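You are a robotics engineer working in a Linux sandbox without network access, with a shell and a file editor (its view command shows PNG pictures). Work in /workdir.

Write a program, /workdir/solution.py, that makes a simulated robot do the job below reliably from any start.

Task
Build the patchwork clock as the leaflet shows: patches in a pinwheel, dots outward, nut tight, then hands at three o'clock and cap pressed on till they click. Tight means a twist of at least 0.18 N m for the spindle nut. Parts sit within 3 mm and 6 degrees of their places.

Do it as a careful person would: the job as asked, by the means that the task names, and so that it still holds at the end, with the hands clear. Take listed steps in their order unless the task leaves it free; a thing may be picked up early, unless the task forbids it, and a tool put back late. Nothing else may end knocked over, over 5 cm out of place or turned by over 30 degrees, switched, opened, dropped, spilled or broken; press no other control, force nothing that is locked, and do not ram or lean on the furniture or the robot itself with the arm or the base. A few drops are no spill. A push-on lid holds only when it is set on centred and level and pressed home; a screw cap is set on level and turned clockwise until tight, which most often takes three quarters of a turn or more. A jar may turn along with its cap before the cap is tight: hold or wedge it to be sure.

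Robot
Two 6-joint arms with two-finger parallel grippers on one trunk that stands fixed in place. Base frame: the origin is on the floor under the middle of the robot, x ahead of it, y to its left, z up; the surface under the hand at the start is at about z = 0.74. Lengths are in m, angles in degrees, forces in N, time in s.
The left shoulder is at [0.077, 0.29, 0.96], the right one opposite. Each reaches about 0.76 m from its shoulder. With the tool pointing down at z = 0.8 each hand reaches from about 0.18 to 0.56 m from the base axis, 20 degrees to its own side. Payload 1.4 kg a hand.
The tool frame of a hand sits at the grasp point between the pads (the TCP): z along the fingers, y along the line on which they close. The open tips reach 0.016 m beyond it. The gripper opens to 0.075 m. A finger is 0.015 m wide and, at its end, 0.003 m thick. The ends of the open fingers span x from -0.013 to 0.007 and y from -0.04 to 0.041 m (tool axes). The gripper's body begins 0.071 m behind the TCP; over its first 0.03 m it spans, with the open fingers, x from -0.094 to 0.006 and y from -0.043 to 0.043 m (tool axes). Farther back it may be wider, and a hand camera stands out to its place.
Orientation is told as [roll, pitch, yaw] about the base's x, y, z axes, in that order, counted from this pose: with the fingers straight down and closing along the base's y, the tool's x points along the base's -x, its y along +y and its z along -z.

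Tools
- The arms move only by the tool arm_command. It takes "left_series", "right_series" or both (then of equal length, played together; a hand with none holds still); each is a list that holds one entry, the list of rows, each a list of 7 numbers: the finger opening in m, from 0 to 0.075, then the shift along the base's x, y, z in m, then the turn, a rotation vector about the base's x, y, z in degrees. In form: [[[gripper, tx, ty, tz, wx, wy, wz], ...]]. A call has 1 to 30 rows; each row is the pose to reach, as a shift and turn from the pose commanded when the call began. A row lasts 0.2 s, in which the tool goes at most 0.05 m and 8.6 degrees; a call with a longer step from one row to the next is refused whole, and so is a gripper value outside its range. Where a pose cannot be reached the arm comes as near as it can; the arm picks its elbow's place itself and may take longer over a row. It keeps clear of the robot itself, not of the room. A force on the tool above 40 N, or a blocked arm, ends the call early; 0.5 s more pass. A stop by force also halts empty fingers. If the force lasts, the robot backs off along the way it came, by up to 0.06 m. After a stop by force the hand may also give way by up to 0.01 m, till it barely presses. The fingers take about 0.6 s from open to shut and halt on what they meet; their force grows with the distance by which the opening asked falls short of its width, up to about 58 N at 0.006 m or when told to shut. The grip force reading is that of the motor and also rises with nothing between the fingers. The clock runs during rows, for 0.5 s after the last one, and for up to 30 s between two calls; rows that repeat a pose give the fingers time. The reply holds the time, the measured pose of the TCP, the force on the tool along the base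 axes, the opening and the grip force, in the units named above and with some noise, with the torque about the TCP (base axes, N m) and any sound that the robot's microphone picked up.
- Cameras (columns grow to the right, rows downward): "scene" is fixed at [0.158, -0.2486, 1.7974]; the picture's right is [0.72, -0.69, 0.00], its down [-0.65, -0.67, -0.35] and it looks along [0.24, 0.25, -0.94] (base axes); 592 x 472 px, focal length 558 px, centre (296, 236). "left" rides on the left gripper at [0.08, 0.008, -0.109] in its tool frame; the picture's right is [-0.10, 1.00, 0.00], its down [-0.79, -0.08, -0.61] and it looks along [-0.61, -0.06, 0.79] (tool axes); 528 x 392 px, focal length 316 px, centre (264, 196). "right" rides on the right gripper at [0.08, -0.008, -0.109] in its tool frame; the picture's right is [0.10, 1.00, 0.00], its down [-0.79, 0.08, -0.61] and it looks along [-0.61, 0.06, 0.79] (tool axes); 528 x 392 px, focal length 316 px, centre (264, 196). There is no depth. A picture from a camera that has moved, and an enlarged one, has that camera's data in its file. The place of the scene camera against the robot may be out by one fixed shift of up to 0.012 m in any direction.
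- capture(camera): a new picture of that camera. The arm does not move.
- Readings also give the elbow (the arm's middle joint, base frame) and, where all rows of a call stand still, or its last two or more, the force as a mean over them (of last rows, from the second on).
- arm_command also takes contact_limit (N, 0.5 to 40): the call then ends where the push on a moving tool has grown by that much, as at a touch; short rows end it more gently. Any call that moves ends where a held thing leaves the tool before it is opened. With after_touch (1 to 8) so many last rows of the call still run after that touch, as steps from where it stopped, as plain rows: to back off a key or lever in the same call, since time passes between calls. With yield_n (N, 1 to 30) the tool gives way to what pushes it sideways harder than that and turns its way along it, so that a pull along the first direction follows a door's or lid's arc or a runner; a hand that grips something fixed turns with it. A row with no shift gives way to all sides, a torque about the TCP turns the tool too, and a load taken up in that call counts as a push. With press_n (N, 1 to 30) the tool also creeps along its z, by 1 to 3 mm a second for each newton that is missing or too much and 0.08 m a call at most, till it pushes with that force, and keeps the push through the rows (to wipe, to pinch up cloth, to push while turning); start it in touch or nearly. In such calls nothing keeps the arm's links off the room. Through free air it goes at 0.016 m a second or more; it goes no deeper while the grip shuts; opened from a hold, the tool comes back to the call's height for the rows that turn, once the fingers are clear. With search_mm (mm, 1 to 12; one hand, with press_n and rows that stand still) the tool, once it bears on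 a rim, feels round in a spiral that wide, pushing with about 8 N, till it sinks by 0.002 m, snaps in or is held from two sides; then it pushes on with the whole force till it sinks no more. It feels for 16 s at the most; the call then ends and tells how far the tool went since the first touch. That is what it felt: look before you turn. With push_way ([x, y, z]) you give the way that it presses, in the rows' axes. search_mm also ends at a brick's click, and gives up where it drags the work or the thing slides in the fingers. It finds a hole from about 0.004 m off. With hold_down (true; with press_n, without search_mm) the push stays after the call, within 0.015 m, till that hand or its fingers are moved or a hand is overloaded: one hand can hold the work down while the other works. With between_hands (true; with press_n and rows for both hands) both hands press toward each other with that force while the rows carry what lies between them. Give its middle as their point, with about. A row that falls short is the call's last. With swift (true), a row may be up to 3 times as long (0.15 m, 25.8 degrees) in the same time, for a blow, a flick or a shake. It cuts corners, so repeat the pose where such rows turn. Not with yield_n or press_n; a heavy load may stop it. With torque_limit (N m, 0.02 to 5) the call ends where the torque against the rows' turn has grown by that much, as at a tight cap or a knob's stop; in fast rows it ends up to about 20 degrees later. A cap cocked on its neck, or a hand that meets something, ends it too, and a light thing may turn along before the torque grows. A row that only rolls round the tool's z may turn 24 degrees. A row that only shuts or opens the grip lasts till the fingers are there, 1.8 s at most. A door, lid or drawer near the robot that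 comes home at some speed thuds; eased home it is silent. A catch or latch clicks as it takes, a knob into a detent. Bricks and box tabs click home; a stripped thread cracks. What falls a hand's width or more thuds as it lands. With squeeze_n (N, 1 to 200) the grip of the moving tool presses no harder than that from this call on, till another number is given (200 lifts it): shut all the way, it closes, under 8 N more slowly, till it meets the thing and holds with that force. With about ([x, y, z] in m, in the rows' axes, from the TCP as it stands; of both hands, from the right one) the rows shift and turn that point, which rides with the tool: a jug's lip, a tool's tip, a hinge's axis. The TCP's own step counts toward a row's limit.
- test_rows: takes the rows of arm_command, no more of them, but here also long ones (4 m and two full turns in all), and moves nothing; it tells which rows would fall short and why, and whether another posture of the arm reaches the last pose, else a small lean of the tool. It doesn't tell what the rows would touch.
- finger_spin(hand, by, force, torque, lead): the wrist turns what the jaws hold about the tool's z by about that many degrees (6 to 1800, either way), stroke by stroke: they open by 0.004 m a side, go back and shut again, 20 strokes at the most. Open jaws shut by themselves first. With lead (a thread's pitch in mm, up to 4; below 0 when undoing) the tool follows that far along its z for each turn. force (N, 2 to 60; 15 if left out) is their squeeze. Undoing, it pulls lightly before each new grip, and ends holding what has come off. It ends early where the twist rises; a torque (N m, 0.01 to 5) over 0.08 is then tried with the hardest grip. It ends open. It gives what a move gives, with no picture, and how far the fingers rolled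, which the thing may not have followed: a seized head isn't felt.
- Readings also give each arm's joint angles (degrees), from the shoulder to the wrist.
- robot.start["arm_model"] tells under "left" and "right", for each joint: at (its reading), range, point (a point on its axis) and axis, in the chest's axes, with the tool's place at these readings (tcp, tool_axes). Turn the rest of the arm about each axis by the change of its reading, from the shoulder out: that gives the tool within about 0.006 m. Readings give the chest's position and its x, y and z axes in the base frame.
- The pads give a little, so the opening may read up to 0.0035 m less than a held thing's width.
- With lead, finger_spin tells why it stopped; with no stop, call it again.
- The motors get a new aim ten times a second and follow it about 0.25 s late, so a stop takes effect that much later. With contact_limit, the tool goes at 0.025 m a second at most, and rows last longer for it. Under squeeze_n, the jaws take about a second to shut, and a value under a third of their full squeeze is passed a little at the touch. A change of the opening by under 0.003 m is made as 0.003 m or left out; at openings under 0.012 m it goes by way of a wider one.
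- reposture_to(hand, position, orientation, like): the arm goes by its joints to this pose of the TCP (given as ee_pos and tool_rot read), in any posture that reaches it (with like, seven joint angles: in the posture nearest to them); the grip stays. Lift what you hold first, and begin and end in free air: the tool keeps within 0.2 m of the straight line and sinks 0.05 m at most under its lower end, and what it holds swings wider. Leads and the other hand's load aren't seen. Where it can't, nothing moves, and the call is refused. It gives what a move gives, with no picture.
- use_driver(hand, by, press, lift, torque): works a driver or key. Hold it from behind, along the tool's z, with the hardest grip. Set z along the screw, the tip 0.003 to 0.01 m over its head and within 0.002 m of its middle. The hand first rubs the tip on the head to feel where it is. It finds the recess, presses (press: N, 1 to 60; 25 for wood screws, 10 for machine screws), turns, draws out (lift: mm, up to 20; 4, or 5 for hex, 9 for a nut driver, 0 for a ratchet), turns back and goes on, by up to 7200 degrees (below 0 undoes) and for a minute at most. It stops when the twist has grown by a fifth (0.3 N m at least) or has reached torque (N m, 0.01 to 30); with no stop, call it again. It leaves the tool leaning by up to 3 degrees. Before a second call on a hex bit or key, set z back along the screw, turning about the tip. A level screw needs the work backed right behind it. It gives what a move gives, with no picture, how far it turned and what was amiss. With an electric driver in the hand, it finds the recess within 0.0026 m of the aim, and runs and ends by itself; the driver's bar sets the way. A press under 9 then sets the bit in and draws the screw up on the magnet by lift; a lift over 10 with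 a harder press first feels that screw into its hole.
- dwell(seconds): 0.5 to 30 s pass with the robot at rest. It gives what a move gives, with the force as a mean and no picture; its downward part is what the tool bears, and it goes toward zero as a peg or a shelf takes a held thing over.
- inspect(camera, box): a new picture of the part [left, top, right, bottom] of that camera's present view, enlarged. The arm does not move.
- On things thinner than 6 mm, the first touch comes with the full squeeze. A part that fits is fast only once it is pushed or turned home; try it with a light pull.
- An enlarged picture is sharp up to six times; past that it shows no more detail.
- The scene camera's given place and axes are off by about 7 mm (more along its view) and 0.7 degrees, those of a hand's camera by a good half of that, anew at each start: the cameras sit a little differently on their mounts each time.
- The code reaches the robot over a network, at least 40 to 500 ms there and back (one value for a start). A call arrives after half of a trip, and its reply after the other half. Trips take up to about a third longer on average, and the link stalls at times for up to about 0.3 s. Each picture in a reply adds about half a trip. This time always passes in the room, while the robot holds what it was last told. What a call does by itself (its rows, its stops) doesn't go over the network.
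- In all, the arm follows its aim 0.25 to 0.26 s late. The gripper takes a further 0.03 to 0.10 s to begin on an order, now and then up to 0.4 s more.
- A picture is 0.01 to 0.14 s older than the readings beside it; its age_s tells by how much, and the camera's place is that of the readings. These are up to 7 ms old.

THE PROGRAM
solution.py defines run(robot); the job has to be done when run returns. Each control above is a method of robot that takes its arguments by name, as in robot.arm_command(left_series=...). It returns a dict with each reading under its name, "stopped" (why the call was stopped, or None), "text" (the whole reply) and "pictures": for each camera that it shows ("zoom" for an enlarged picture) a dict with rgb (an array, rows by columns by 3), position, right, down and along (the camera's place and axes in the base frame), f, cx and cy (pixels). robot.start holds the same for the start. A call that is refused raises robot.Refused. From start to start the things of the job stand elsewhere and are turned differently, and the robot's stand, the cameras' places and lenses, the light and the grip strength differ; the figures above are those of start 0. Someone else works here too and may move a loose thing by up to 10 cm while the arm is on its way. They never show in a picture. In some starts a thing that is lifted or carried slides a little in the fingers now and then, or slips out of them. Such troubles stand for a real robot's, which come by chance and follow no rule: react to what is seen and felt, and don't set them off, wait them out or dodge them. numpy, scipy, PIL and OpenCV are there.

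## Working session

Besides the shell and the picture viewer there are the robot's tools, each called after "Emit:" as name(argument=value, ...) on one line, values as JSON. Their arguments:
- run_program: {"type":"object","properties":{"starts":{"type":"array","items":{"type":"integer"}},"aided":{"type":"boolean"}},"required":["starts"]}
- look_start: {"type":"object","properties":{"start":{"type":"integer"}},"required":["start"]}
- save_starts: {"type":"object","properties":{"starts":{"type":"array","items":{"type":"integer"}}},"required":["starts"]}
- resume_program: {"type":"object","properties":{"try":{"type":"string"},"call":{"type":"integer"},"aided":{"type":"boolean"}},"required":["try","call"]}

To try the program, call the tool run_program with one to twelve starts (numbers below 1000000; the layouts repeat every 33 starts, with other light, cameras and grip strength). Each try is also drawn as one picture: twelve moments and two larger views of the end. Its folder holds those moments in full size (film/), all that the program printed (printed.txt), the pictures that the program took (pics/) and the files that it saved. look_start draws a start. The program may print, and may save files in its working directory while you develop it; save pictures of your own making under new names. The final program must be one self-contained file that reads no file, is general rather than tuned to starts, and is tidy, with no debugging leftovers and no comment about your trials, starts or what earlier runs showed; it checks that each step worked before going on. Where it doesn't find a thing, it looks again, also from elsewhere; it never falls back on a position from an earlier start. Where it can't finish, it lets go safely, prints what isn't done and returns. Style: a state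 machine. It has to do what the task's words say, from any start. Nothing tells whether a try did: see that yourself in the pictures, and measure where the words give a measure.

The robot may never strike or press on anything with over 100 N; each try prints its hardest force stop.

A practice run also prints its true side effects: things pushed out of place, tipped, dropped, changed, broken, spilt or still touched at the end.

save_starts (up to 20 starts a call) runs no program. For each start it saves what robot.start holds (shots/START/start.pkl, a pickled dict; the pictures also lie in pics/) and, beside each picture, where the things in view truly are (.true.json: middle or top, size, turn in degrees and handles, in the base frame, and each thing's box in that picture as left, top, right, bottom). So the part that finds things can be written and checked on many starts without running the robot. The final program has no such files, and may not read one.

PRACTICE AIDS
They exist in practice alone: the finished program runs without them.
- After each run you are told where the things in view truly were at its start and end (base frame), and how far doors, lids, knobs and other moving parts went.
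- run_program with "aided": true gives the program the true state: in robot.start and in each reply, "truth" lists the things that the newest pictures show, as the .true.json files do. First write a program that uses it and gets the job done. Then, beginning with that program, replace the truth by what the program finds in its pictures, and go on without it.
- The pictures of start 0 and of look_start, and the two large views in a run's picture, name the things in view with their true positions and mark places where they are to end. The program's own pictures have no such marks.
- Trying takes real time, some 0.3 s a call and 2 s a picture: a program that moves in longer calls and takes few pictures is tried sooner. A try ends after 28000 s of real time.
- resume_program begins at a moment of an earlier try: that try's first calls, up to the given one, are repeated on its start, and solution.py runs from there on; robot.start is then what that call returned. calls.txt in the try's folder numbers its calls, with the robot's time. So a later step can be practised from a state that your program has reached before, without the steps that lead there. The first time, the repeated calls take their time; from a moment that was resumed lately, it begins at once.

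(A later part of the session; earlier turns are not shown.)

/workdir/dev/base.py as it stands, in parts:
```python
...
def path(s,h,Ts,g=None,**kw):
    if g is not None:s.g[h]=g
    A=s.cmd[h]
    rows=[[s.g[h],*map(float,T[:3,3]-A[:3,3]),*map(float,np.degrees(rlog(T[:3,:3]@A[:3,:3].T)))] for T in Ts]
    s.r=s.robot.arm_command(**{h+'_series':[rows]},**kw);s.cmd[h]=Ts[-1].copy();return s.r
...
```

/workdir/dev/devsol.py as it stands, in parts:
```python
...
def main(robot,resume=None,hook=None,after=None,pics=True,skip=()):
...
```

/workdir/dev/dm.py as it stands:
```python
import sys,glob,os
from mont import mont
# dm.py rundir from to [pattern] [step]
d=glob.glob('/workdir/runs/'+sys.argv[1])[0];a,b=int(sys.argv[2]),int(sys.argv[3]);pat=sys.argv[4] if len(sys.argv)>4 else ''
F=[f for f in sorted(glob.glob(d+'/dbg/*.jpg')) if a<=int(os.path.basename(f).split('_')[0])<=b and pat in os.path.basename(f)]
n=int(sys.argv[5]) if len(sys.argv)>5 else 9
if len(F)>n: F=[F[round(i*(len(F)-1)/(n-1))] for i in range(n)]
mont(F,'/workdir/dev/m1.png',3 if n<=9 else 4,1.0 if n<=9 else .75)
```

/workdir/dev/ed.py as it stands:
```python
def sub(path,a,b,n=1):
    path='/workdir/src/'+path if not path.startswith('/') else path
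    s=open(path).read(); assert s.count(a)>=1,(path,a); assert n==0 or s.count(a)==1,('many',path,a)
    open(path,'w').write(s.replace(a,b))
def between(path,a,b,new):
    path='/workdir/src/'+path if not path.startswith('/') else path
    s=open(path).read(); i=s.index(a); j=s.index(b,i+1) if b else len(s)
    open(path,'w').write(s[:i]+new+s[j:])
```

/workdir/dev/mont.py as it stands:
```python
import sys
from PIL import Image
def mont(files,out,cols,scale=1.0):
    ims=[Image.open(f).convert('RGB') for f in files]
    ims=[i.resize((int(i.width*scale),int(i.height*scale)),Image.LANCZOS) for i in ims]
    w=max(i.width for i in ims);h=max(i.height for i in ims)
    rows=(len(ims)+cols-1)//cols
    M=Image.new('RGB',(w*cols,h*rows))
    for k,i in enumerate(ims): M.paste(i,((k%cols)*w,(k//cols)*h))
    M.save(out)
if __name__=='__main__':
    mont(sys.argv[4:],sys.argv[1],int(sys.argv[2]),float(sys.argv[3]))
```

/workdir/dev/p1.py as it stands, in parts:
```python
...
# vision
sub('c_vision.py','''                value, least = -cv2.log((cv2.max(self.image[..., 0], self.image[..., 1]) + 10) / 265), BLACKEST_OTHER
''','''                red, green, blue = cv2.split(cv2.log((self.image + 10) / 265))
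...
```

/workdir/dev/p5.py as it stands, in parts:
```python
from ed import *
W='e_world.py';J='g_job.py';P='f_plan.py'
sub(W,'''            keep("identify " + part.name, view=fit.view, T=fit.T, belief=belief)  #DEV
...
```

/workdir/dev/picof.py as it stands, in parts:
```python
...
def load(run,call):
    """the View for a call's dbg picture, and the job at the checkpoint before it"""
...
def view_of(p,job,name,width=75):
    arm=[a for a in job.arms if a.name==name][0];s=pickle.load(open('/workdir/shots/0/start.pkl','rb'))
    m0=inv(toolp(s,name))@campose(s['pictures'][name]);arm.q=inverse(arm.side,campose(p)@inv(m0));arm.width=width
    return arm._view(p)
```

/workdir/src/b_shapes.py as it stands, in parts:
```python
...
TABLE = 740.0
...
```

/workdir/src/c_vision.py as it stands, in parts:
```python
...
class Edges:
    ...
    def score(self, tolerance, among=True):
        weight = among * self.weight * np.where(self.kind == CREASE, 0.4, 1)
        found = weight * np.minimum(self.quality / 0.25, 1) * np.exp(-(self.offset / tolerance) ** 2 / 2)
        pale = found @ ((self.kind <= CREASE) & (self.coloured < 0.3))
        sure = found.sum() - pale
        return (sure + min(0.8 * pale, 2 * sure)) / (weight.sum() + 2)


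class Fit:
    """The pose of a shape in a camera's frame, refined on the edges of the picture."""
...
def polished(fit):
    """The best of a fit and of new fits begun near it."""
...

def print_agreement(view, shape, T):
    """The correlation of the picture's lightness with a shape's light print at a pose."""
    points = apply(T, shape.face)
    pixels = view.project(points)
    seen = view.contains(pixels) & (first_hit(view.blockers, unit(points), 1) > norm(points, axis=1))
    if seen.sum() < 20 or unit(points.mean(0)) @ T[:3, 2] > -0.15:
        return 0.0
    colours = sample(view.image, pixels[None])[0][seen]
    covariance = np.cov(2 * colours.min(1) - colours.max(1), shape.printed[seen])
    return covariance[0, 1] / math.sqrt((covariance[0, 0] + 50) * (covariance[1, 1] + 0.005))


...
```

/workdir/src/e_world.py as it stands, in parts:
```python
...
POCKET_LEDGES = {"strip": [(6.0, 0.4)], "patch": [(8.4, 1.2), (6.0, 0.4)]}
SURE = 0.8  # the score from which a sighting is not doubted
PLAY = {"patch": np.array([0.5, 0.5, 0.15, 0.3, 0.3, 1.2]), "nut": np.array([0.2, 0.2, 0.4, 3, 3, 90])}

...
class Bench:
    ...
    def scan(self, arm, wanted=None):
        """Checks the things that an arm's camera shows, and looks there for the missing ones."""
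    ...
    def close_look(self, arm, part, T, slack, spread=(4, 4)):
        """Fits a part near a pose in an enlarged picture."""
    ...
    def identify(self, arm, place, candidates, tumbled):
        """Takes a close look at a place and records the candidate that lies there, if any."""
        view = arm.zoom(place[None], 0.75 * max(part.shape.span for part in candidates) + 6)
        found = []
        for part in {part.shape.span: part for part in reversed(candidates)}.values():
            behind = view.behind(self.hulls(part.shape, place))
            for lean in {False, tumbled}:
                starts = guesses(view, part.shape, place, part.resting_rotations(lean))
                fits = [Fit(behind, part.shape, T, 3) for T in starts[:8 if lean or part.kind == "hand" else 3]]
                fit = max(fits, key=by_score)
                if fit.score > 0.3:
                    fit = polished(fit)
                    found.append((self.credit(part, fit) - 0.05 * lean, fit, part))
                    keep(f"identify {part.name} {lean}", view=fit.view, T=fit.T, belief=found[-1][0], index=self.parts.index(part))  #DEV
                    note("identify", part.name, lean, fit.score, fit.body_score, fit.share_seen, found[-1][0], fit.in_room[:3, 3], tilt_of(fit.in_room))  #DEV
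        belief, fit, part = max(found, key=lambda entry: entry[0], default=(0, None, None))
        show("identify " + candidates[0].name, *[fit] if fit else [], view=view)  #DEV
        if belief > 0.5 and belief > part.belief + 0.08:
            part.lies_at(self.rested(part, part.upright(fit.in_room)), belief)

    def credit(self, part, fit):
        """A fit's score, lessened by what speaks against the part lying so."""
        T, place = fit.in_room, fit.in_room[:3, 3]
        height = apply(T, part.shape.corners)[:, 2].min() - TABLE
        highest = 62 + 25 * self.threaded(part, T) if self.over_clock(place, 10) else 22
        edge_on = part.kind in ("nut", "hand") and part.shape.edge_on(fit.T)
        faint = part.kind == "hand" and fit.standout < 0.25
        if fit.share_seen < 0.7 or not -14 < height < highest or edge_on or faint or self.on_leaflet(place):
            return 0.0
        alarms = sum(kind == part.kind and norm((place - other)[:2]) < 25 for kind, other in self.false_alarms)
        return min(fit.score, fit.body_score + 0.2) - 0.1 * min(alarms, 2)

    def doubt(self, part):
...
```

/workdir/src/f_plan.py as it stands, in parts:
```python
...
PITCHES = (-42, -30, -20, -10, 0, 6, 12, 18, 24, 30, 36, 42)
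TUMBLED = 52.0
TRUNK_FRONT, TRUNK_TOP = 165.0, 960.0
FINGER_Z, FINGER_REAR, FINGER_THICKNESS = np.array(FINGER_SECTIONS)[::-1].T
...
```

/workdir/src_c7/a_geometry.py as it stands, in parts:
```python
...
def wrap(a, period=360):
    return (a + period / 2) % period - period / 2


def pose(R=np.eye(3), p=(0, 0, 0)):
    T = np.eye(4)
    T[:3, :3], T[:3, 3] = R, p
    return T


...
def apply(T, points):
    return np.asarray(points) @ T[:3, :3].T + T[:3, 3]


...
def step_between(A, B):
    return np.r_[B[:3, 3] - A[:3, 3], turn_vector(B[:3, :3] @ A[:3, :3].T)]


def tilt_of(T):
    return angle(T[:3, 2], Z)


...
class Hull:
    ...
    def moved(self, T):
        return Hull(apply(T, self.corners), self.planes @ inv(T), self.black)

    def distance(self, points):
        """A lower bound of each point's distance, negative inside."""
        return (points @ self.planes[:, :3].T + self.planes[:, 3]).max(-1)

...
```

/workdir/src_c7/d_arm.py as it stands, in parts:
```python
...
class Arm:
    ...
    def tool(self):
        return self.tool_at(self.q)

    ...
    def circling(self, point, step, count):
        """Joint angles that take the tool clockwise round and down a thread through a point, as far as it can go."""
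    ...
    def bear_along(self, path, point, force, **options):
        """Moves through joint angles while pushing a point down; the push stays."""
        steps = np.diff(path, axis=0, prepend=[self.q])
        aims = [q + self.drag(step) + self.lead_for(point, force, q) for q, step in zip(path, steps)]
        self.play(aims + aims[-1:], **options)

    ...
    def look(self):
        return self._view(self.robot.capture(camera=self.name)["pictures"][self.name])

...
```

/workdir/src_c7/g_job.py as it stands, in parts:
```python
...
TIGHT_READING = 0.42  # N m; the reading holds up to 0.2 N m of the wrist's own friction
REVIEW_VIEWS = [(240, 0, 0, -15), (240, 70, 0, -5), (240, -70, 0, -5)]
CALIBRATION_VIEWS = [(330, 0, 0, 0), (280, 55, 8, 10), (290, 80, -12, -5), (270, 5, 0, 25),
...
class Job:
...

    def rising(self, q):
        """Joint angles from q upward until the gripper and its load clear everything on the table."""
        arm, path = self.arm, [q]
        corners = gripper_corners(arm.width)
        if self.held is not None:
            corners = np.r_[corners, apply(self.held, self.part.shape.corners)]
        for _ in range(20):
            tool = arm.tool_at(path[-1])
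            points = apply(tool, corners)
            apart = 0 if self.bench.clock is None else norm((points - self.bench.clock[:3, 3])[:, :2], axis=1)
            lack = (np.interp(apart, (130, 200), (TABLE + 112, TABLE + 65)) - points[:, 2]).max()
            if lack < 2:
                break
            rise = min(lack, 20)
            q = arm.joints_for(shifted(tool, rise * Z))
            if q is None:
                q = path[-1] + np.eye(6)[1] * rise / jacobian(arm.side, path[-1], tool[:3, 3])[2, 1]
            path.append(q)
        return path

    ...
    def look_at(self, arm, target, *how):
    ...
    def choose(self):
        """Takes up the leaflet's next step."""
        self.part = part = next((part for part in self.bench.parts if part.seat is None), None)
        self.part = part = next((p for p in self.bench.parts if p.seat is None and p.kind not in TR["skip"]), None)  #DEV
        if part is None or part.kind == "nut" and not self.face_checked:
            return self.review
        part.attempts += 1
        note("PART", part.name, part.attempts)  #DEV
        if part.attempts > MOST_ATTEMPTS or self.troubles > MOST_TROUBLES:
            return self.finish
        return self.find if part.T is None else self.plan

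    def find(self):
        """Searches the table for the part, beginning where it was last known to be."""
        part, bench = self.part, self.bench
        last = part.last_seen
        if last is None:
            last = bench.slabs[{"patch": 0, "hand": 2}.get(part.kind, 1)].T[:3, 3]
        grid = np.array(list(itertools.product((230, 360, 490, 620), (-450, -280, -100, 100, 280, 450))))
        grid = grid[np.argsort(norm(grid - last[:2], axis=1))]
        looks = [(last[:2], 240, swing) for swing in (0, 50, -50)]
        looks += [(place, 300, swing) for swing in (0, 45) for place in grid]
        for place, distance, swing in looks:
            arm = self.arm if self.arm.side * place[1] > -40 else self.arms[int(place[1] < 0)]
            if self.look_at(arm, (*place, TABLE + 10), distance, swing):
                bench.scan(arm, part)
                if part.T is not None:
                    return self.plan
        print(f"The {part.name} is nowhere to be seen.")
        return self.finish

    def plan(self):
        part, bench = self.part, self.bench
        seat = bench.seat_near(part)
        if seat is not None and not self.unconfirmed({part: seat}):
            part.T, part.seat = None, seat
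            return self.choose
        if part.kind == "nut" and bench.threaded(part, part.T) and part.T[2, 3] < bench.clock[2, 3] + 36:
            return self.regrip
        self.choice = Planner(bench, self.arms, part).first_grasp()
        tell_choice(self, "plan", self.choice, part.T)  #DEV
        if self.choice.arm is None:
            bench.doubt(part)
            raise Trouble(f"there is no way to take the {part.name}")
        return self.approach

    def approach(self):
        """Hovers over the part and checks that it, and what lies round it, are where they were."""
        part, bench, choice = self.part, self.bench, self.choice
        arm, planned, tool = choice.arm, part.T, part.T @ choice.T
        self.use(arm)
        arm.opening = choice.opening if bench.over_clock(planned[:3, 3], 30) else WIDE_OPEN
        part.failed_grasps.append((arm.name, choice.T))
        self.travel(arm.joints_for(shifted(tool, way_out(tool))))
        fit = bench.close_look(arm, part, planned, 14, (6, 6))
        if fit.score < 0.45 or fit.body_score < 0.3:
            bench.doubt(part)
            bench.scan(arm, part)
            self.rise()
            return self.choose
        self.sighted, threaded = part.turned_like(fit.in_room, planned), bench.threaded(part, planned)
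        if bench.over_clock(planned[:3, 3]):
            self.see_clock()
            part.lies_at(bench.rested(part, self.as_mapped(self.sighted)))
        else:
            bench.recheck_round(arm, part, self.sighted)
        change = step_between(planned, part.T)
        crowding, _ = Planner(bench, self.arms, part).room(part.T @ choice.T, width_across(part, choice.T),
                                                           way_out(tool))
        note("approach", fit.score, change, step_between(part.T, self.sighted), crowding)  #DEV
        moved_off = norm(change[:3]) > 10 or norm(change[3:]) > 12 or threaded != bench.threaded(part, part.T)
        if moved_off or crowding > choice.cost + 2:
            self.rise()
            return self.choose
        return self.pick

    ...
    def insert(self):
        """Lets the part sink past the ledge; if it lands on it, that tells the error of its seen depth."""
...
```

```bash
cd /workdir/dev; python3 - <<'E'
from ed import *
sub('c_vision.py','''def print_agreement(''','''def right_way_up(fit):
    """The better of a hand's fit and that of the hand on its other face, which looks much the same."""
    other = Fit(fit.view, fit.shape, fit.T @ pose(rx(180), 2 * Z), 4)
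    return other if other.score > fit.score + 0.04 else fit


def print_agreement(''')
sub('e_world.py','''                fit = max(fits, key=by_score)
                if fit.score > 0.3:''','''                fit = max(fits, key=lambda fit: fit.score + 2 * self.credit(part, fit))
                if fit.score > 0.3:''')
sub('e_world.py','''        return min(fit.score, fit.body_score + 0.2) - 0.1 * min(alarms, 2)
''','''        propped = tilt_of(T) > TUMBLED and abs(wrap(tilt_of(T), 90)) > 10
        return min(fit.score, fit.body_score + 0.2) - 0.1 * min(alarms, 2) - 0.1 * propped
''')
sub('f_plan.py','TUMBLED = 52.0\n','')
sub('e_world.py','''SURE = 0.8  # the score from which a sighting is not doubted
''','''FAIR, SURE = 0.72, 0.8  # the scores from which a sighting is acted on, and is not doubted
TUMBLED = 52.0  # the tilt from which a part has to be set upright first
''')
sub('g_job.py','''REVIEW_VIEWS =''','''# Views are told by the camera's distance and the tool's swing, roll and pitch.
SEARCH_VIEWS = [(240, 0, 0, 0), (240, 0, 0, -20), (240, 55, 0, 0), (240, -55, 0, 0), (240, 0, 0, 40)]
REVIEW_VIEWS =''')
sub('g_job.py','return self.find if part.T is None else self.plan','return self.find if part.T is None else self.verify')
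between('g_job.py','''        looks = [(last[:2], 240, swing)''','''    def plan(self):''','''        looks = [(last[:2], how) for how in SEARCH_VIEWS]
        looks += [(place, (300, swing)) for swing in (0, 45) for place in grid]
        for place, how in looks:
            if self.look_at(self.arm_for(place), (*place, TABLE + 10), *how):
                bench.scan(self.arm, part)
                if part.T is not None:
                    return self.verify
        print(f"The {part.name} is nowhere to be seen.")
        return self.finish

    def verify(self):
        """Looks from other sides at a part whose sighting is doubtful."""
        part = self.part
        for how in SEARCH_VIEWS:
            place = apply(part.T, part.shape.middle)
            if part.belief < FAIR and self.look_at(self.arm_for(place), place, *how):
                self.bench.identify(self.arm, place, [part], True)
        part.belief = max(part.belief, FAIR)
        return self.plan

''')
sub('g_job.py','''    def rising(self, q):''','''    def arm_for(self, place):
        return self.arm if self.arm.side * place[1] > -40 else self.arms[int(place[1] < 0)]

    def rising(self, q):''')
sub('g_job.py','''        fit = bench.close_look(arm, part, planned, 14, (6, 6))
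''','''        fit = bench.close_look(arm, part, planned, 14, (6, 6))
        fit = right_way_up(fit) if part.shape.bladed else fit
''')
E
grep -n '"hand"' ../src/*.py | cut -c1-140
```

```text
../src/e_world.py:6:FASTENED = ("nut", "hand", "cap")
../src/e_world.py:67:        elif self.kind == "hand":
../src/e_world.py:96:        Part("hand", "hour hand", hand_shape(8.95, 3.88, 32.3, 6.37, 45.85), seats(0, 0, 29, [-90]), 1.5, 3.84),
../src/e_world.py:97:        Part("hand", "minute hand", hand_shape(7.95, 2.85, 48, 3.9, 67.8), seats(0, 0, 39, [0]), 1.5, 2.86),
../src/e_world.py:316:                fits = [Fit(behind, part.shape, T, 3) for T in starts[:8 if lean or part.kind == "hand" else 3]]
../src/e_world.py:333:        edge_on = part.kind in ("nut", "hand") and part.shape.edge_on(fit.T)
../src/e_world.py:334:        faint = part.kind == "hand" and fit.standout < 0.25
../src/f_plan.py:106:            over_blade = part.kind == "hand" and abs(wrap(azimuth, 180)) > 30
../src/f_plan.py:117:        if self.part.kind in ("strip", "hand") and askew > 50:
../src/f_plan.py:119:        return ((pitch - 6) / 14) ** 2 + (self.part.kind == "hand") * (askew / 35) ** 2
../src/g_job.py:281:            last = bench.slabs[{"patch": 0, "hand": 2}.get(part.kind, 1)].T[:3, 3]
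../src/g_job.py:518:        return {"nut": self.screw, "hand": self.click, "cap": self.click}.get(part.kind, self.release)
../src/g_job.py:592:        part.fastened |= arm.clicked and part.kind in ("hand", "cap")
```

Emit:
run_program(starts=[36,69,56,89,3,23], aided=true)

```text
start 36: the program ran to its end; ended at 475 s after 403 calls; force stops 0; side effects: none; picture: runs/032_start36/film.png
truly, at the start (base frame, m): clock board middle [0.504, 0.044, 0.782], turned -99.0 degrees; clock patch middle [0.415, 0.215, 0.758], turned 0.0 degrees; clock patch middle [0.415, 0.315, 0.758], turned -90.0 degrees; clock patch middle [0.561, 0.211, 0.758], turned -113.0 degrees; clock patch middle [0.496, 0.34, 0.758], turned -106.0 degrees; hour strip middle [0.566, -0.09, 0.753], turned 48.0 degrees; hour strip middle [0.55, -0.152, 0.753], turned -90.0 degrees; hour strip middle [0.55, -0.208, 0.753], turned -90.0 degrees; hour strip middle [0.576, -0.257, 0.753], turned -97.0 degrees; centre square middle [0.475, -0.134, 0.755], turned -40.0 degrees; spindle nut middle [0.46, -0.18, 0.75], turned 180.0 degrees; hour hand middle [0.416, -0.108, 0.754], turned 45.0 degrees; minute hand middle [0.355, -0.235, 0.745], turned 93.0 degrees; spindle cap middle [0.46, -0.25, 0.752], turned 180.0 degrees; patch board middle [0.465, 0.265, 0.743], turned -90.0 degrees; clock parts board middle [0.48, -0.18, 0.746], turned -90.0 degrees
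truly, at the end (base frame, m): clock board middle [0.503, 0.045, 0.782], turned -99.0 degrees; clock patch middle [0.415, 0.215, 0.758], turned 0.0 degrees; clock patch middle [0.415, 0.315, 0.758], turned -90.0 degrees; clock patch middle [0.561, 0.211, 0.758], turned -113.0 degrees; clock patch middle [0.496, 0.34, 0.758], turned -106.0 degrees; hour strip middle [0.566, -0.09, 0.753], turned 48.0 degrees; hour strip middle [0.55, -0.152, 0.753], turned -90.0 degrees; hour strip middle [0.55, -0.208, 0.753], turned -90.0 degrees; hour strip middle [0.576, -0.257, 0.753], turned -97.0 degrees; centre square middle [0.475, -0.134, 0.755], turned -40.0 degrees; spindle nut middle [0.46, -0.18, 0.75], turned 180.0 degrees; hour hand middle [0.489, 0.028, 0.803], turned -98.0 degrees; minute hand middle [0.521, 0.042, 0.813], turned -98.0 degrees; spindle cap middle [0.46, -0.25, 0.752], turned 180.0 degrees; patch board middle [0.465, 0.265, 0.743], turned -90.0 degrees; clock parts board middle [0.48, -0.18, 0.746], turned -90.0 degrees
Not done: centre square, strip 1, strip 2, strip 3, strip 4, red patch, teal patch, yellow patch, blue patch, nut, cap.

start 69: the program ran to its end; ended at 1958 s after 1216 calls; force stops 0; side effects: none; picture: runs/032_start69/film.png
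truly, at the start (base frame, m): clock board middle [0.504, 0.044, 0.782], turned -99.0 degrees; clock patch middle [0.415, 0.215, 0.758], turned 0.0 degrees; clock patch middle [0.415, 0.315, 0.758], turned -90.0 degrees; clock patch middle [0.561, 0.211, 0.758], turned -113.0 degrees; clock patch middle [0.496, 0.34, 0.758], turned -106.0 degrees; hour strip middle [0.566, -0.09, 0.753], turned 48.0 degrees; hour strip middle [0.55, -0.152, 0.753], turned -90.0 degrees; hour strip middle [0.55, -0.208, 0.753], turned -90.0 degrees; hour strip middle [0.576, -0.257, 0.753], turned -97.0 degrees; centre square middle [0.475, -0.134, 0.755], turned -40.0 degrees; spindle nut middle [0.46, -0.18, 0.75], turned 180.0 degrees; hour hand middle [0.416, -0.108, 0.754], turned 45.0 degrees; minute hand middle [0.355, -0.235, 0.745], turned 93.0 degrees; spindle cap middle [0.46, -0.25, 0.752], turned 180.0 degrees; patch board middle [0.465, 0.265, 0.743], turned -90.0 degrees; clock parts board middle [0.48, -0.18, 0.746], turned -90.0 degrees
truly, at the end (base frame, m): clock board middle [0.444, 0.117, 0.782], turned -51.0 degrees; clock patch middle [0.428, 0.26, 0.758], turned -4.0 degrees; clock patch middle [0.435, 0.359, 0.758], turned -94.0 degrees; clock patch middle [0.573, 0.245, 0.758], turned -118.0 degrees; clock patch middle [0.518, 0.379, 0.758], turned -110.0 degrees; hour strip middle [0.566, -0.09, 0.753], turned 48.0 degrees; hour strip middle [0.55, -0.152, 0.753], turned -90.0 degrees; hour strip middle [0.55, -0.208, 0.753], turned -90.0 degrees; hour strip middle [0.576, -0.257, 0.753], turned -97.0 degrees; centre square middle [0.475, -0.134, 0.755], turned -40.0 degrees; spindle nut middle [0.46, -0.18, 0.75], turned 180.0 degrees; hour hand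 middle [0.447, 0.095, 0.803], turned -50.0 degrees; minute hand middle [0.449, 0.136, 0.813], turned -28.0 degrees; spindle cap middle [0.46, -0.25, 0.752], turned 180.0 degrees; patch board middle [0.482, 0.309, 0.743], turned -95.0 degrees; clock parts board middle [0.48, -0.18, 0.746], turned -90.0 degrees
While in state 'bring': the clock has moved, or the minute hand has slid in the fingers
While in state 'lower': the clock is not where it was
While in state 'lower': the clock is not where it was
While in state 'lower': the clock is not where it was
While in state 'lower': the clock is not where it was
Not done: centre square, strip 1, strip 2, strip 3, strip 4, red patch, teal patch, yellow patch, blue patch, nut, minute hand, cap.

start 56: the program ran to its end; ended at 391 s after 292 calls; force stops 0; side effects: none; picture: runs/032_start56/film.png
truly, at the start (base frame, m): clock board middle [0.389, 0.048, 0.782], turned -95.0 degrees; clock patch middle [0.397, 0.199, 0.758], turned -129.0 degrees; clock patch middle [0.334, 0.293, 0.752], turned 127.0 degrees; clock patch middle [0.498, 0.216, 0.758], turned -19.0 degrees; clock patch middle [0.529, 0.347, 0.758], turned 136.0 degrees; hour strip middle [0.578, -0.108, 0.753], turned -24.0 degrees; hour strip middle [0.504, -0.142, 0.753], turned -82.0 degrees; hour strip middle [0.528, -0.195, 0.753], turned -69.0 degrees; hour strip middle [0.576, -0.261, 0.753], turned -20.0 degrees; centre square middle [0.444, -0.09, 0.755], turned -41.0 degrees; spindle nut middle [0.442, -0.183, 0.75], turned 5.0 degrees; hour hand middle [0.385, -0.114, 0.757], turned -90.0 degrees; minute hand middle [0.355, -0.226, 0.745], turned -106.0 degrees; spindle cap middle [0.436, -0.282, 0.752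], turned 114.0 degrees; patch board middle [0.469, 0.265, 0.743], turned -88.0 degrees; clock parts board middle [0.48, -0.18, 0.746], turned -90.0 degrees
truly, at the end (base frame, m): clock board middle [0.389, 0.047, 0.782], turned -95.0 degrees; clock patch middle [0.397, 0.199, 0.758], turned -129.0 degrees; clock patch middle [0.334, 0.293, 0.752], turned 127.0 degrees; clock patch middle [0.498, 0.216, 0.758], turned -19.0 degrees; clock patch middle [0.529, 0.347, 0.758], turned 136.0 degrees; hour strip middle [0.578, -0.108, 0.753], turned -24.0 degrees; hour strip middle [0.504, -0.142, 0.753], turned -82.0 degrees; hour strip middle [0.528, -0.195, 0.753], turned -69.0 degrees; hour strip middle [0.576, -0.261, 0.753], turned -20.0 degrees; centre square middle [0.444, -0.09, 0.755], turned -41.0 degrees; spindle nut middle [0.442, -0.183, 0.75], turned 5.0 degrees; hour hand middle [0.375, 0.03, 0.803], turned -95.0 degrees; minute hand middle [0.407, 0.046, 0.813], turned -95.0 degrees; spindle cap middle [0.436, -0.282, 0.752], turned 114.0 degrees; patch board middle [0.469, 0.265, 0.743], turned -88.0 degrees; clock parts board middle [0.479, -0.18, 0.746], turned -90.0 degrees
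Not done: centre square, strip 1, strip 2, strip 3, strip 4, red patch, teal patch, yellow patch, blue patch, nut, cap.

start 89: the program ran to its end; ended at 383 s after 332 calls; force stops 0; side effects: none; picture: runs/032_start89/film.png
truly, at the start (base frame, m): clock board middle [0.389, 0.048, 0.782], turned -95.0 degrees; clock patch middle [0.397, 0.199, 0.758], turned -129.0 degrees; clock patch middle [0.334, 0.293, 0.752], turned 127.0 degrees; clock patch middle [0.498, 0.216, 0.758], turned -19.0 degrees; clock patch middle [0.529, 0.347, 0.758], turned 136.0 degrees; hour strip middle [0.578, -0.108, 0.753], turned -24.0 degrees; hour strip middle [0.504, -0.142, 0.753], turned -82.0 degrees; hour strip middle [0.528, -0.195, 0.753], turned -69.0 degrees; hour strip middle [0.576, -0.261, 0.753], turned -20.0 degrees; centre square middle [0.444, -0.09, 0.755], turned -41.0 degrees; spindle nut middle [0.442, -0.183, 0.75], turned 5.0 degrees; hour hand middle [0.385, -0.114, 0.757], turned -90.0 degrees; minute hand middle [0.355, -0.226, 0.745], turned -106.0 degrees; clock parts board middle [0.48, -0.18, 0.746], turned -90.0 degrees; patch board middle [0.469, 0.265, 0.743], turned -88.0 degrees
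truly, at the end (base frame, m): clock board middle [0.389, 0.048, 0.782], turned -95.0 degrees; clock patch middle [0.397, 0.199, 0.758], turned -129.0 degrees; clock patch middle [0.334, 0.293, 0.752], turned 127.0 degrees; clock patch middle [0.498, 0.216, 0.758], turned -19.0 degrees; clock patch middle [0.529, 0.347, 0.758], turned 136.0 degrees; hour strip middle [0.578, -0.108, 0.753], turned -24.0 degrees; hour strip middle [0.504, -0.142, 0.753], turned -82.0 degrees; hour strip middle [0.528, -0.195, 0.753], turned -69.0 degrees; hour strip middle [0.576, -0.261, 0.753], turned -20.0 degrees; centre square middle [0.444, -0.09, 0.755], turned -41.0 degrees; spindle nut middle [0.442, -0.183, 0.75], turned 5.0 degrees; hour hand middle [0.375, 0.03, 0.803], turned -95.0 degrees; minute hand middle [0.407, 0.046, 0.813], turned -95.0 degrees; spindle cap middle [0.436, -0.282, 0.752], turned 114.0 degrees; patch board middle [0.469, 0.265, 0.743], turned -88.0 degrees; clock parts board middle [0.48, -0.18, 0.746], turned -90.0 degrees
Not done: centre square, strip 1, strip 2, strip 3, strip 4, red patch, teal patch, yellow patch, blue patch, nut, cap.

start 3: the program ran to its end; ended at 620 s after 386 calls; force stops 0; side effects: none; picture: runs/032_start3/film.png
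truly, at the start (base frame, m): clock board middle [0.504, 0.044, 0.782], turned -99.0 degrees; clock patch middle [0.415, 0.215, 0.758], turned 0.0 degrees; clock patch middle [0.415, 0.315, 0.758], turned -90.0 degrees; clock patch middle [0.561, 0.211, 0.758], turned -113.0 degrees; clock patch middle [0.496, 0.34, 0.758], turned -106.0 degrees; hour strip middle [0.566, -0.09, 0.753], turned 48.0 degrees; hour strip middle [0.55, -0.152, 0.753], turned -90.0 degrees; hour strip middle [0.55, -0.208, 0.753], turned -90.0 degrees; hour strip middle [0.576, -0.257, 0.753], turned -97.0 degrees; centre square middle [0.475, -0.134, 0.755], turned -40.0 degrees; spindle nut middle [0.46, -0.18, 0.75], turned 180.0 degrees; hour hand middle [0.416, -0.108, 0.754], turned 45.0 degrees; minute hand middle [0.355, -0.235, 0.745], turned 93.0 degrees; spindle cap middle [0.46, -0.25, 0.752], turned 180.0 degrees; clock parts board middle [0.48, -0.18, 0.746], turned -90.0 degrees; patch board middle [0.465, 0.265, 0.743], turned -90.0 degrees
truly, at the end (base frame, m): clock board middle [0.503, 0.045, 0.782], turned -99.0 degrees; clock patch middle [0.415, 0.215, 0.758], turned 0.0 degrees; clock patch middle [0.415, 0.315, 0.758], turned -90.0 degrees; clock patch middle [0.561, 0.211, 0.758], turned -113.0 degrees; clock patch middle [0.496, 0.34, 0.758], turned -106.0 degrees; hour strip middle [0.566, -0.09, 0.753], turned 48.0 degrees; hour strip middle [0.55, -0.152, 0.753], turned -90.0 degrees; hour strip middle [0.55, -0.208, 0.753], turned -90.0 degrees; hour strip middle [0.576, -0.257, 0.753], turned -97.0 degrees; centre square middle [0.475, -0.134, 0.755], turned -40.0 degrees; spindle nut middle [0.46, -0.18, 0.75], turned 180.0 degrees; hour hand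 middle [0.489, 0.028, 0.803], turned -98.0 degrees; minute hand middle [0.521, 0.042, 0.813], turned -99.0 degrees; spindle cap middle [0.46, -0.25, 0.752], turned 180.0 degrees; patch board middle [0.465, 0.265, 0.743], turned -90.0 degrees; clock parts board middle [0.48, -0.18, 0.746], turned -90.0 degrees
Not done: centre square, strip 1, strip 2, strip 3, strip 4, red patch, teal patch, yellow patch, blue patch, nut, cap.

start 23: the program ran to its end; ended at 325 s after 289 calls; force stops 0; side effects: none; picture: runs/032_start23/film.png
truly, at the start (base frame, m): clock board middle [0.389, 0.048, 0.782], turned -95.0 degrees; clock patch middle [0.397, 0.199, 0.758], turned -129.0 degrees; clock patch middle [0.334, 0.293, 0.752], turned 127.0 degrees; clock patch middle [0.498, 0.216, 0.758], turned -19.0 degrees; clock patch middle [0.529, 0.347, 0.758], turned 136.0 degrees; hour strip middle [0.578, -0.108, 0.753], turned -24.0 degrees; hour strip middle [0.504, -0.142, 0.753], turned -82.0 degrees; hour strip middle [0.528, -0.195, 0.753], turned -69.0 degrees; hour strip middle [0.576, -0.261, 0.753], turned -20.0 degrees; centre square middle [0.444, -0.09, 0.755], turned -41.0 degrees; spindle nut middle [0.442, -0.183, 0.75], turned 5.0 degrees; hour hand middle [0.385, -0.114, 0.757], turned -90.0 degrees; minute hand middle [0.355, -0.226, 0.745], turned -106.0 degrees; spindle cap middle [0.436, -0.282, 0.752], turned 114.0 degrees; clock parts board middle [0.48, -0.18, 0.746], turned -90.0 degrees; patch board middle [0.469, 0.265, 0.743], turned -88.0 degrees
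truly, at the end (base frame, m): clock board middle [0.389, 0.048, 0.782], turned -95.0 degrees; clock patch middle [0.397, 0.199, 0.758], turned -129.0 degrees; clock patch middle [0.334, 0.293, 0.752], turned 127.0 degrees; clock patch middle [0.498, 0.216, 0.758], turned -19.0 degrees; clock patch middle [0.529, 0.347, 0.758], turned 136.0 degrees; hour strip middle [0.578, -0.108, 0.753], turned -24.0 degrees; hour strip middle [0.504, -0.142, 0.753], turned -82.0 degrees; hour strip middle [0.528, -0.195, 0.753], turned -69.0 degrees; hour strip middle [0.576, -0.261, 0.753], turned -20.0 degrees; centre square middle [0.444, -0.09, 0.755], turned -41.0 degrees; spindle nut middle [0.442, -0.183, 0.75], turned 5.0 degrees; hour hand middle [0.375, 0.03, 0.803], turned -95.0 degrees; minute hand middle [0.406, 0.046, 0.813], turned -95.0 degrees; spindle cap middle [0.436, -0.282, 0.752], turned 114.0 degrees; patch board middle [0.469, 0.265, 0.743], turned -88.0 degrees; clock parts board middle [0.48, -0.18, 0.746], turned -90.0 degrees
Not done: centre square, strip 1, strip 2, strip 3, strip 4, red patch, teal patch, yellow patch, blue patch, nut, cap.
```

```bash
cd /workdir; sed -n '/PART minute hand 1$/,$p' runs/032_start69/trace.txt | grep -E "TROUBLE|\] plan |approach [0-9]|righting|staging|seating|set down|  held|  lower|  insert|  seat |RESULT" | cut -c1-150 | head -60
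```

```text
[333] plan right 6.62 open 19.00 [-0.5 15.8  4.5] q [ 23.92  26.01 125.14  24.77   4.07  68.52] pitch -18.73
[336] approach 0.85 [ 0.    0.    0.    0.06 -1.05  0.14] [-0.95  3.5  -4.74  0.    0.    0.  ] 0.42
[347]   held 0.96 0.87 [ 1.61  0.12 -1.8  -0.84 -0.01  0.95] w 8.60
[347] seating none
[347] staging none
[347] righting right 6.53 open 25.35 [287.68   0.13 749.78]
[351] set down [ 0.26  2.05 -1.94  1.2   0.04  0.39] [ 0.6 -0.6  1.4]
[357] plan left 1.15 open 31.81 [-0.99 -0.27 18.31] q [-54.06  37.85 105.98  34.52 -12.33 -94.69] pitch 12.00
[363] approach 0.93 [ 0.    0.   -0.   -0.    0.   -0.48] [-0.89 -5.69  1.52 -1.12  0.41  0.  ] 0.00
[384]   held 0.96 0.46 [ 0.37  0.11 -0.91  0.09  0.38  1.63] w 14.10
[384] seating left 0.85 open 31.79 [ 0.  0. 39.]
[388]   held 0.71 0.28 [-0.1   0.06  0.06  4.12 -0.12 23.09] w 14.10
[389] TROUBLE the clock has moved, or the minute hand has slid in the fingers
[391]   held 0.62 0.28 [-0.08 -0.05  0.17  0.29  0.09 -0.05] w 14.10
[391] seating left 1.99 open 31.90 [ 0.  0. 39.]
[394]   held 0.87 0.27 [ 0.07 -0.02 -0.13  0.12  0.1  -0.02] w 14.10
[396]   held 0.87 0.27 [ 0.06  0.   -0.07  0.14  0.08  0.85] w 14.10
[396]   seat [  3.91  -0.51 -28.54   0.02  -0.87   1.63] ledge 16.00 gap 12.54 aside 4.70 F [-0.2 -0.2 -0.5]
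[398]   seat [ -0.9   -0.85 -28.51  -0.24   0.3    0.05] ledge 16.00 gap 12.51 aside 1.14 F [-0.4 -0.1  0.1]
[400]   seat [ -1.09   3.48 -20.87   0.83  -0.24   0.16] ledge 16.00 gap 4.87 aside 3.21 F [-2.1  0.3 -0.5]
[402]   seat [ -0.68   0.15 -20.71  -0.15  -0.23   0.08] ledge 16.00 gap 4.71 aside 0.17 F [ 0.9 -0.4  1.1]
[404]   seat [  0.96   0.91 -16.16   0.01  -0.88   0.1 ] ledge 16.00 gap 0.16 aside 1.49 F [-4.6  2.3 -1.2]
[406]   held 0.83 0.27 [ 0.01 -0.02 -0.02  0.09  0.   -0.02] w 14.10
[407]   seat [ -0.54   0.23 -16.14  -0.18  -0.46   0.07] ledge 16.00 gap 0.14 aside 0.28 F [-1.2  0.3  0.1]
[410]   held 0.76 0.27 [ 0.06  0.02 -0.08 -0.01  0.1   0.  ] w 14.10
[411]   insert [  0.52  -0.13 -12.56  -0.26  -0.94   0.08] gap -3.44 depth 0.00 sight [ 0.52  0.41 -0.75]
[411]   seat [  0.52  -0.13 -12.56  -0.26  -0.94   0.08] ledge 10.00 gap 2.56 aside 1.26 F [ 1.2 -0.6 -0.3]
[413]   seat [  0.     0.11 -12.57  -0.24  -0.84   0.07] ledge 10.00 gap 2.57 aside 0.71 F [ 3.1 -1.5  1.3]
[415]   seat [ -0.55  -0.17 -12.52  -0.32  -0.7    0.05] ledge 10.00 gap 2.52 aside 0.44 F [2.4 0.1 0.8]
[417]   seat [ -0.63   0.96 -12.56   0.02  -0.7    0.1 ] ledge 10.00 gap 2.56 aside 0.70 F [-0.7 -0.1 -0.5]
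[419]   seat [ -0.75   0.47 -12.54  -0.14  -0.66   0.07] ledge 10.00 gap 2.54 aside 0.21 F [ 1.  -0.8  0.4]
[424]   held 0.73 0.19 [ 0.35  0.02 -0.44  0.02  0.43 -0.01] w 14.10
[425]   insert [ 0.76  0.2  -1.64 -0.13 -1.73  0.03] gap -8.36 depth 0.00 sight [ 0.51  0.41 -0.75]
[425]   seat [ 0.76  0.2  -1.64 -0.13 -1.73  0.03] ledge 10.00 gap -8.36 aside 2.06 F [ 3.1 -2.6  2.5]
[425]   lower [ 0.76  0.2  -1.64 -0.13 -1.73  0.03]
[437] RESULT minute hand False 0.20 0.87 [-0.42 -0.32  0.57 -0.05  0.26  0.34]
[446] RESULT minute hand False 0.21 0.88 [-0.51  0.17  0.64 -0.01  0.35 -2.76]
[450] RESULT minute hand False 0.20 0.87 [-0.44 -0.39  0.75 -0.19  0.33 -1.17]
[454] RESULT minute hand False 0.23 0.88 [-0.06  0.48  0.76  0.18 -0.   -5.62]
[460] RESULT minute hand False 0.94 0.88 [-0.44 -0.47  0.65  0.15  0.12 22.3 ]
[464] RESULT minute hand False 0.27 0.90 [-0.07 -0.68  0.7  -0.37 -0.49  3.87]
[468] RESULT minute hand False 0.74 0.86 [-0.51 -0.13  0.4  -0.46  0.82 21.96]
[468] plan left 1.24 open 31.70 [-1.03  0.   18.31] q [-30.51  56.21  54.88  58.08   7.91  40.41] pitch 12.00
[474] approach 0.65 [-1.11  0.82  1.78  0.   -0.    0.26] [-0.04 -0.05 -0.    0.19  0.1   0.  ] 0.19
[494]   held 0.51 0.75 [ 0.19  0.17 -0.25 -0.2   0.21 -0.38] w 14.80
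[495]   seat [  1.05   0.26  -1.21  -0.13  -0.13 -22.23] ledge 10.00 gap -8.79 aside 2.02 F [0.1 0.8 0.3]
[495]   lower [  1.05   0.26  -1.21  -0.13  -0.13 -22.23]
[499]   held 0.62 0.57 [ 3.47 -0.14 -3.89 -0.31  7.84 -5.87] w 14.60
[500]   lower [  2.31   0.8   -1.88   1.69  -7.61 -21.1 ]
[504]   held 0.59 0.49 [ 6.01  1.2  -8.22 -7.54 -3.14 -8.03] w 14.10
[505]   lower [  4.39  -0.43  -3.17  -3.97  -4.14 -19.37]
[509]   held 0.58 0.37 [ 1.02 -0.34 -1.24  1.14  1.83 -2.51] w 13.90
[510]   lower [  5.18  -0.27  -3.64  -2.69  -6.49 -18.06]
[514]   held 0.59 0.39 [ 1.6  -0.23 -2.53  1.98  1.04 -1.7 ] w 13.90
[515]   lower [  5.66  -0.03  -3.98  -0.52  -8.2  -17.86]
[519]   held 0.63 0.40 [ 1.49  0.15 -3.24  0.31 -1.63 -1.59] w 13.90
[520]   lower [  5.68  -0.15  -4.55   0.58  -6.97 -18.42]
[524]   held 0.61 0.39 [ 1.43  0.13 -2.59 -0.54  0.09 -1.02] w 13.90
[525]   lower [  5.79  -0.31  -4.68   0.29  -6.88 -18.18]
[529]   held 0.61 0.40 [ 1.76  0.22 -3.16 -0.54 -0.02 -0.33] w 14.10
```

```bash
cd /workdir/dev; python3 dm.py 032_start69 378 437 minute-hand 12
```

```text
(no output)
```

View /workdir/dev/m1.png

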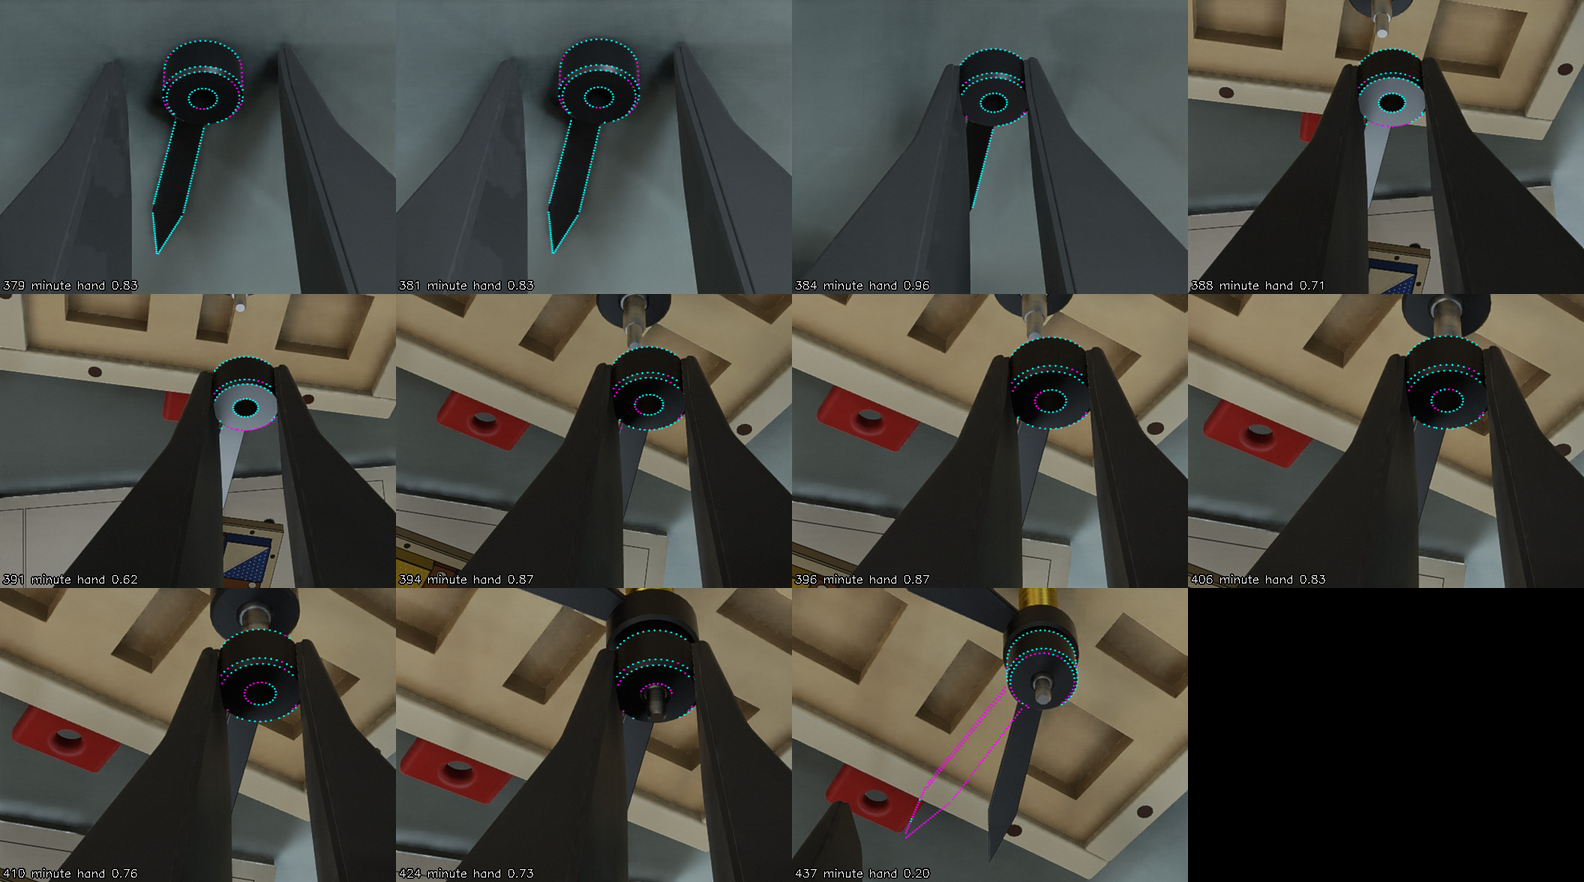

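```bash
cd /workdir/dev; cat > gl1.py <<'E'
from picof import *
run='032_start69'
_,job=load(run,388);held=job.held;part=job.part
for c in (388,391,394,396,406,410,424):
    p,j=load(run,c);v=view_of(p,j,'left',14.1);arm=j.arms[0]
    f=Fit(v,part.shape,inv(arm.mount)@held,4.5,(4,4))
    blade=part.shape.pieces[-1].moved(f.T).distance(f.edges.points)>1
    g=polished(f)
    print(c,'%.2f %.2f blade %.2f n %d'%(f.score,f.share_seen,f.edges.score(1.5*f.noise,blade),blade.sum()),step_between(held,arm.mount@f.T),'pol %.2f %.2f'%(g.score,g.share_seen),step_between(held,arm.mount@g.T)[3:])
E
python3 gl1.py; cat > hh.py <<'E'
import glob,re,numpy as np
for f in sorted(glob.glob('../runs/02[5-9]_*/trace.txt')+glob.glob('../runs/03*/trace.txt')):
    part=None;st=None
    for l in open(f):
        if 'PART' in l: part=' '.join(l.split()[2:-1])
        if 'STATE' in l: st=l.split()[2]
        if '  held' in l and st!='pick':
            v=np.array(re.search(r'\[([^\]]*)\] w',l[5:]).group(1).split(),float)
            if np.abs(v[3:]).max()>3 and '032_start69' not in f: print(f[8:19],part,st,l.strip()[:90])
E
python3 hh.py; ls ../runs/032_start69/ck | sed -n '/049/p'
```

```text
388 0.45 0.46 blade 0.03 n 33 [-0.11  0.08  0.09 -0.58 -0.27 -0.08] pol 0.71 0.28 [ 4.12 -0.12 23.09]
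391 0.66 0.43 blade 0.58 n 29 [-0.18  0.    0.26  0.09 -0.15  0.81] pol 0.66 0.43 [ 0.09 -0.15  0.81]
394 0.92 0.45 blade 0.93 n 31 [-0.07 -0.01  0.05  0.1  -0.05  0.46] pol 0.92 0.45 [ 0.1  -0.05  0.46]
396 0.92 0.44 blade 0.93 n 30 [-0.03 -0.01  0.01  0.1  -0.06  0.53] pol 0.92 0.44 [ 0.1  -0.06  0.53]
406 0.90 0.44 blade 0.93 n 29 [-0.01 -0.02 -0.01  0.17 -0.01  0.92] pol 0.90 0.44 [ 0.17 -0.01  0.92]
410 0.84 0.42 blade 0.93 n 28 [-0.02 -0.02 -0.01  0.27 -0.01  1.07] pol 0.84 0.42 [ 0.27 -0.01  1.07]
424 0.65 0.41 blade 0.92 n 26 [ 0.05 -0.03 -0.13  0.12  0.05  1.53] pol 0.65 0.41 [0.12 0.05 1.53]
027_start0/ strip 2 bring [312]   held 0.76 0.70 [-0.55  0.26 -1.28 -1.31 -3.81 -0.37] w 21.50
027_start18 nut bring [206]   held 0.80 0.75 [ 0.04  0.   -0.1  -0.45 -0.28 -4.75] w 23.30
027_start18 hour hand insert [580]   held 0.52 0.45 [-2.86 -4.83 -5.71 -0.61 34.94 -2.46] w 16.60
027_start2/ nut bring [622]   held 0.84 0.77 [ 0.05  0.05 -0.07 -1.77 -0.16 -5.14] w 23.10
027_start5/ yellow patch insert [672]   held 0.86 0.76 [ 1.81  0.12 -1.63 -0.24  7.63  0.28] w 54.60
027_start8/ centre square bring [89]   held 0.73 0.74 [ 0.67  0.11 -0.31 -0.37  3.68 -0.35] w 21.40
027_start8/ strip 3 bring [390]   held 0.95 0.68 [ 1.72  0.01 -1.22  0.3  -4.74 -0.21] w 21.60
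027_start8/ nut bring [957]   held 0.84 0.80 [ 0.05  0.01 -0.07  1.01  0.15  5.22] w 24.40
027_start9/ cap bring [711]   held 0.76 0.60 [ 0.43 -0.07 -0.59 -2.53  0.36 -5.57] w 12.60
028_start10 minute hand bring [1011]   held 0.93 0.83 [-3.78  0.25 -0.54 -1.43  3.28  0.67] w 14.80
028_start11 centre square bring [120]   held 0.75 0.74 [ 0.85 -0.14 -0.72  0.25  3.46  0.39] w 21.80
028_start14 centre square lower [188]   held 0.74 0.55 [ 0.52 -0.02  1.19  0.51  3.05 -0.04] w 21.70
028_start18 strip 2 bring [289]   held 0.78 0.70 [-0.43  0.28 -1.51 -0.64 -3.95 -0.57] w 21.50
028_start18 strip 2 insert [310]   held 0.81 0.71 [ 0.35 -0.28  1.5   0.53  3.19  0.55] w 21.50
028_start24 strip 3 lower [432]   held 0.41 0.08 [ 8.57 -3.37  1.99 -0.88 57.   -0.42] w 21.40
029_start1/ strip 3 bring [364]   held 0.76 0.72 [-0.58 -0.26 -1.14  0.68 -3.33  0.43] w 21.50
029_start1/ strip 3 align [380]   held 0.89 0.72 [ 0.41  0.33  1.26 -1.08  3.18 -0.43] w 21.50
029_start16 nut align [871]   held 0.61 0.80 [-0.17 -0.12 -1.21  1.13 -7.31 -0.26] w 24.50
029_start2/ strip 4 bring [505]   held 0.79 0.71 [-0.29  0.3  -1.51 -0.38 -3.25 -0.55] w 21.40
029_start8/ centre square bring [161]   held 0.80 0.77 [ 1.11  0.25 -1.49 -0.38  3.04 -0.52] w 21.20
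032_start3/ hour hand insert [262]   held 0.84 0.71 [ 0.1  -0.01 -0.21  0.02  0.52 -3.21] w 15.80
0495_align.pkl
0495_lower.pkl
```

```bash
cd /workdir; cat > solution.py <<'E'
import sys; sys.path.insert(0,'/workdir/dev')
from devsol import *
def after(job,state):
    arm=job.arm;hub=apply(arm.tool@job.held,job.part.hub)
    for q in arm.circling(hub,2,14):
        arm.bear_along([q],hub,18)
        arm.look();t=TR['truth']
        print('%.1f tw %.2f'%(arm.q[5],arm.twist),arm.force,t['clock board']['yaw'],t['minute hand']['yaw'],t['hour hand']['yaw'],t['minute hand']['centre'])
def run(robot):
    main(robot,resume='/workdir/runs/032_start69/ck/0495_lower.pkl',after=after,skip=('square','strip','patch','nut','cap'))
E
```

```text
(no output)
```

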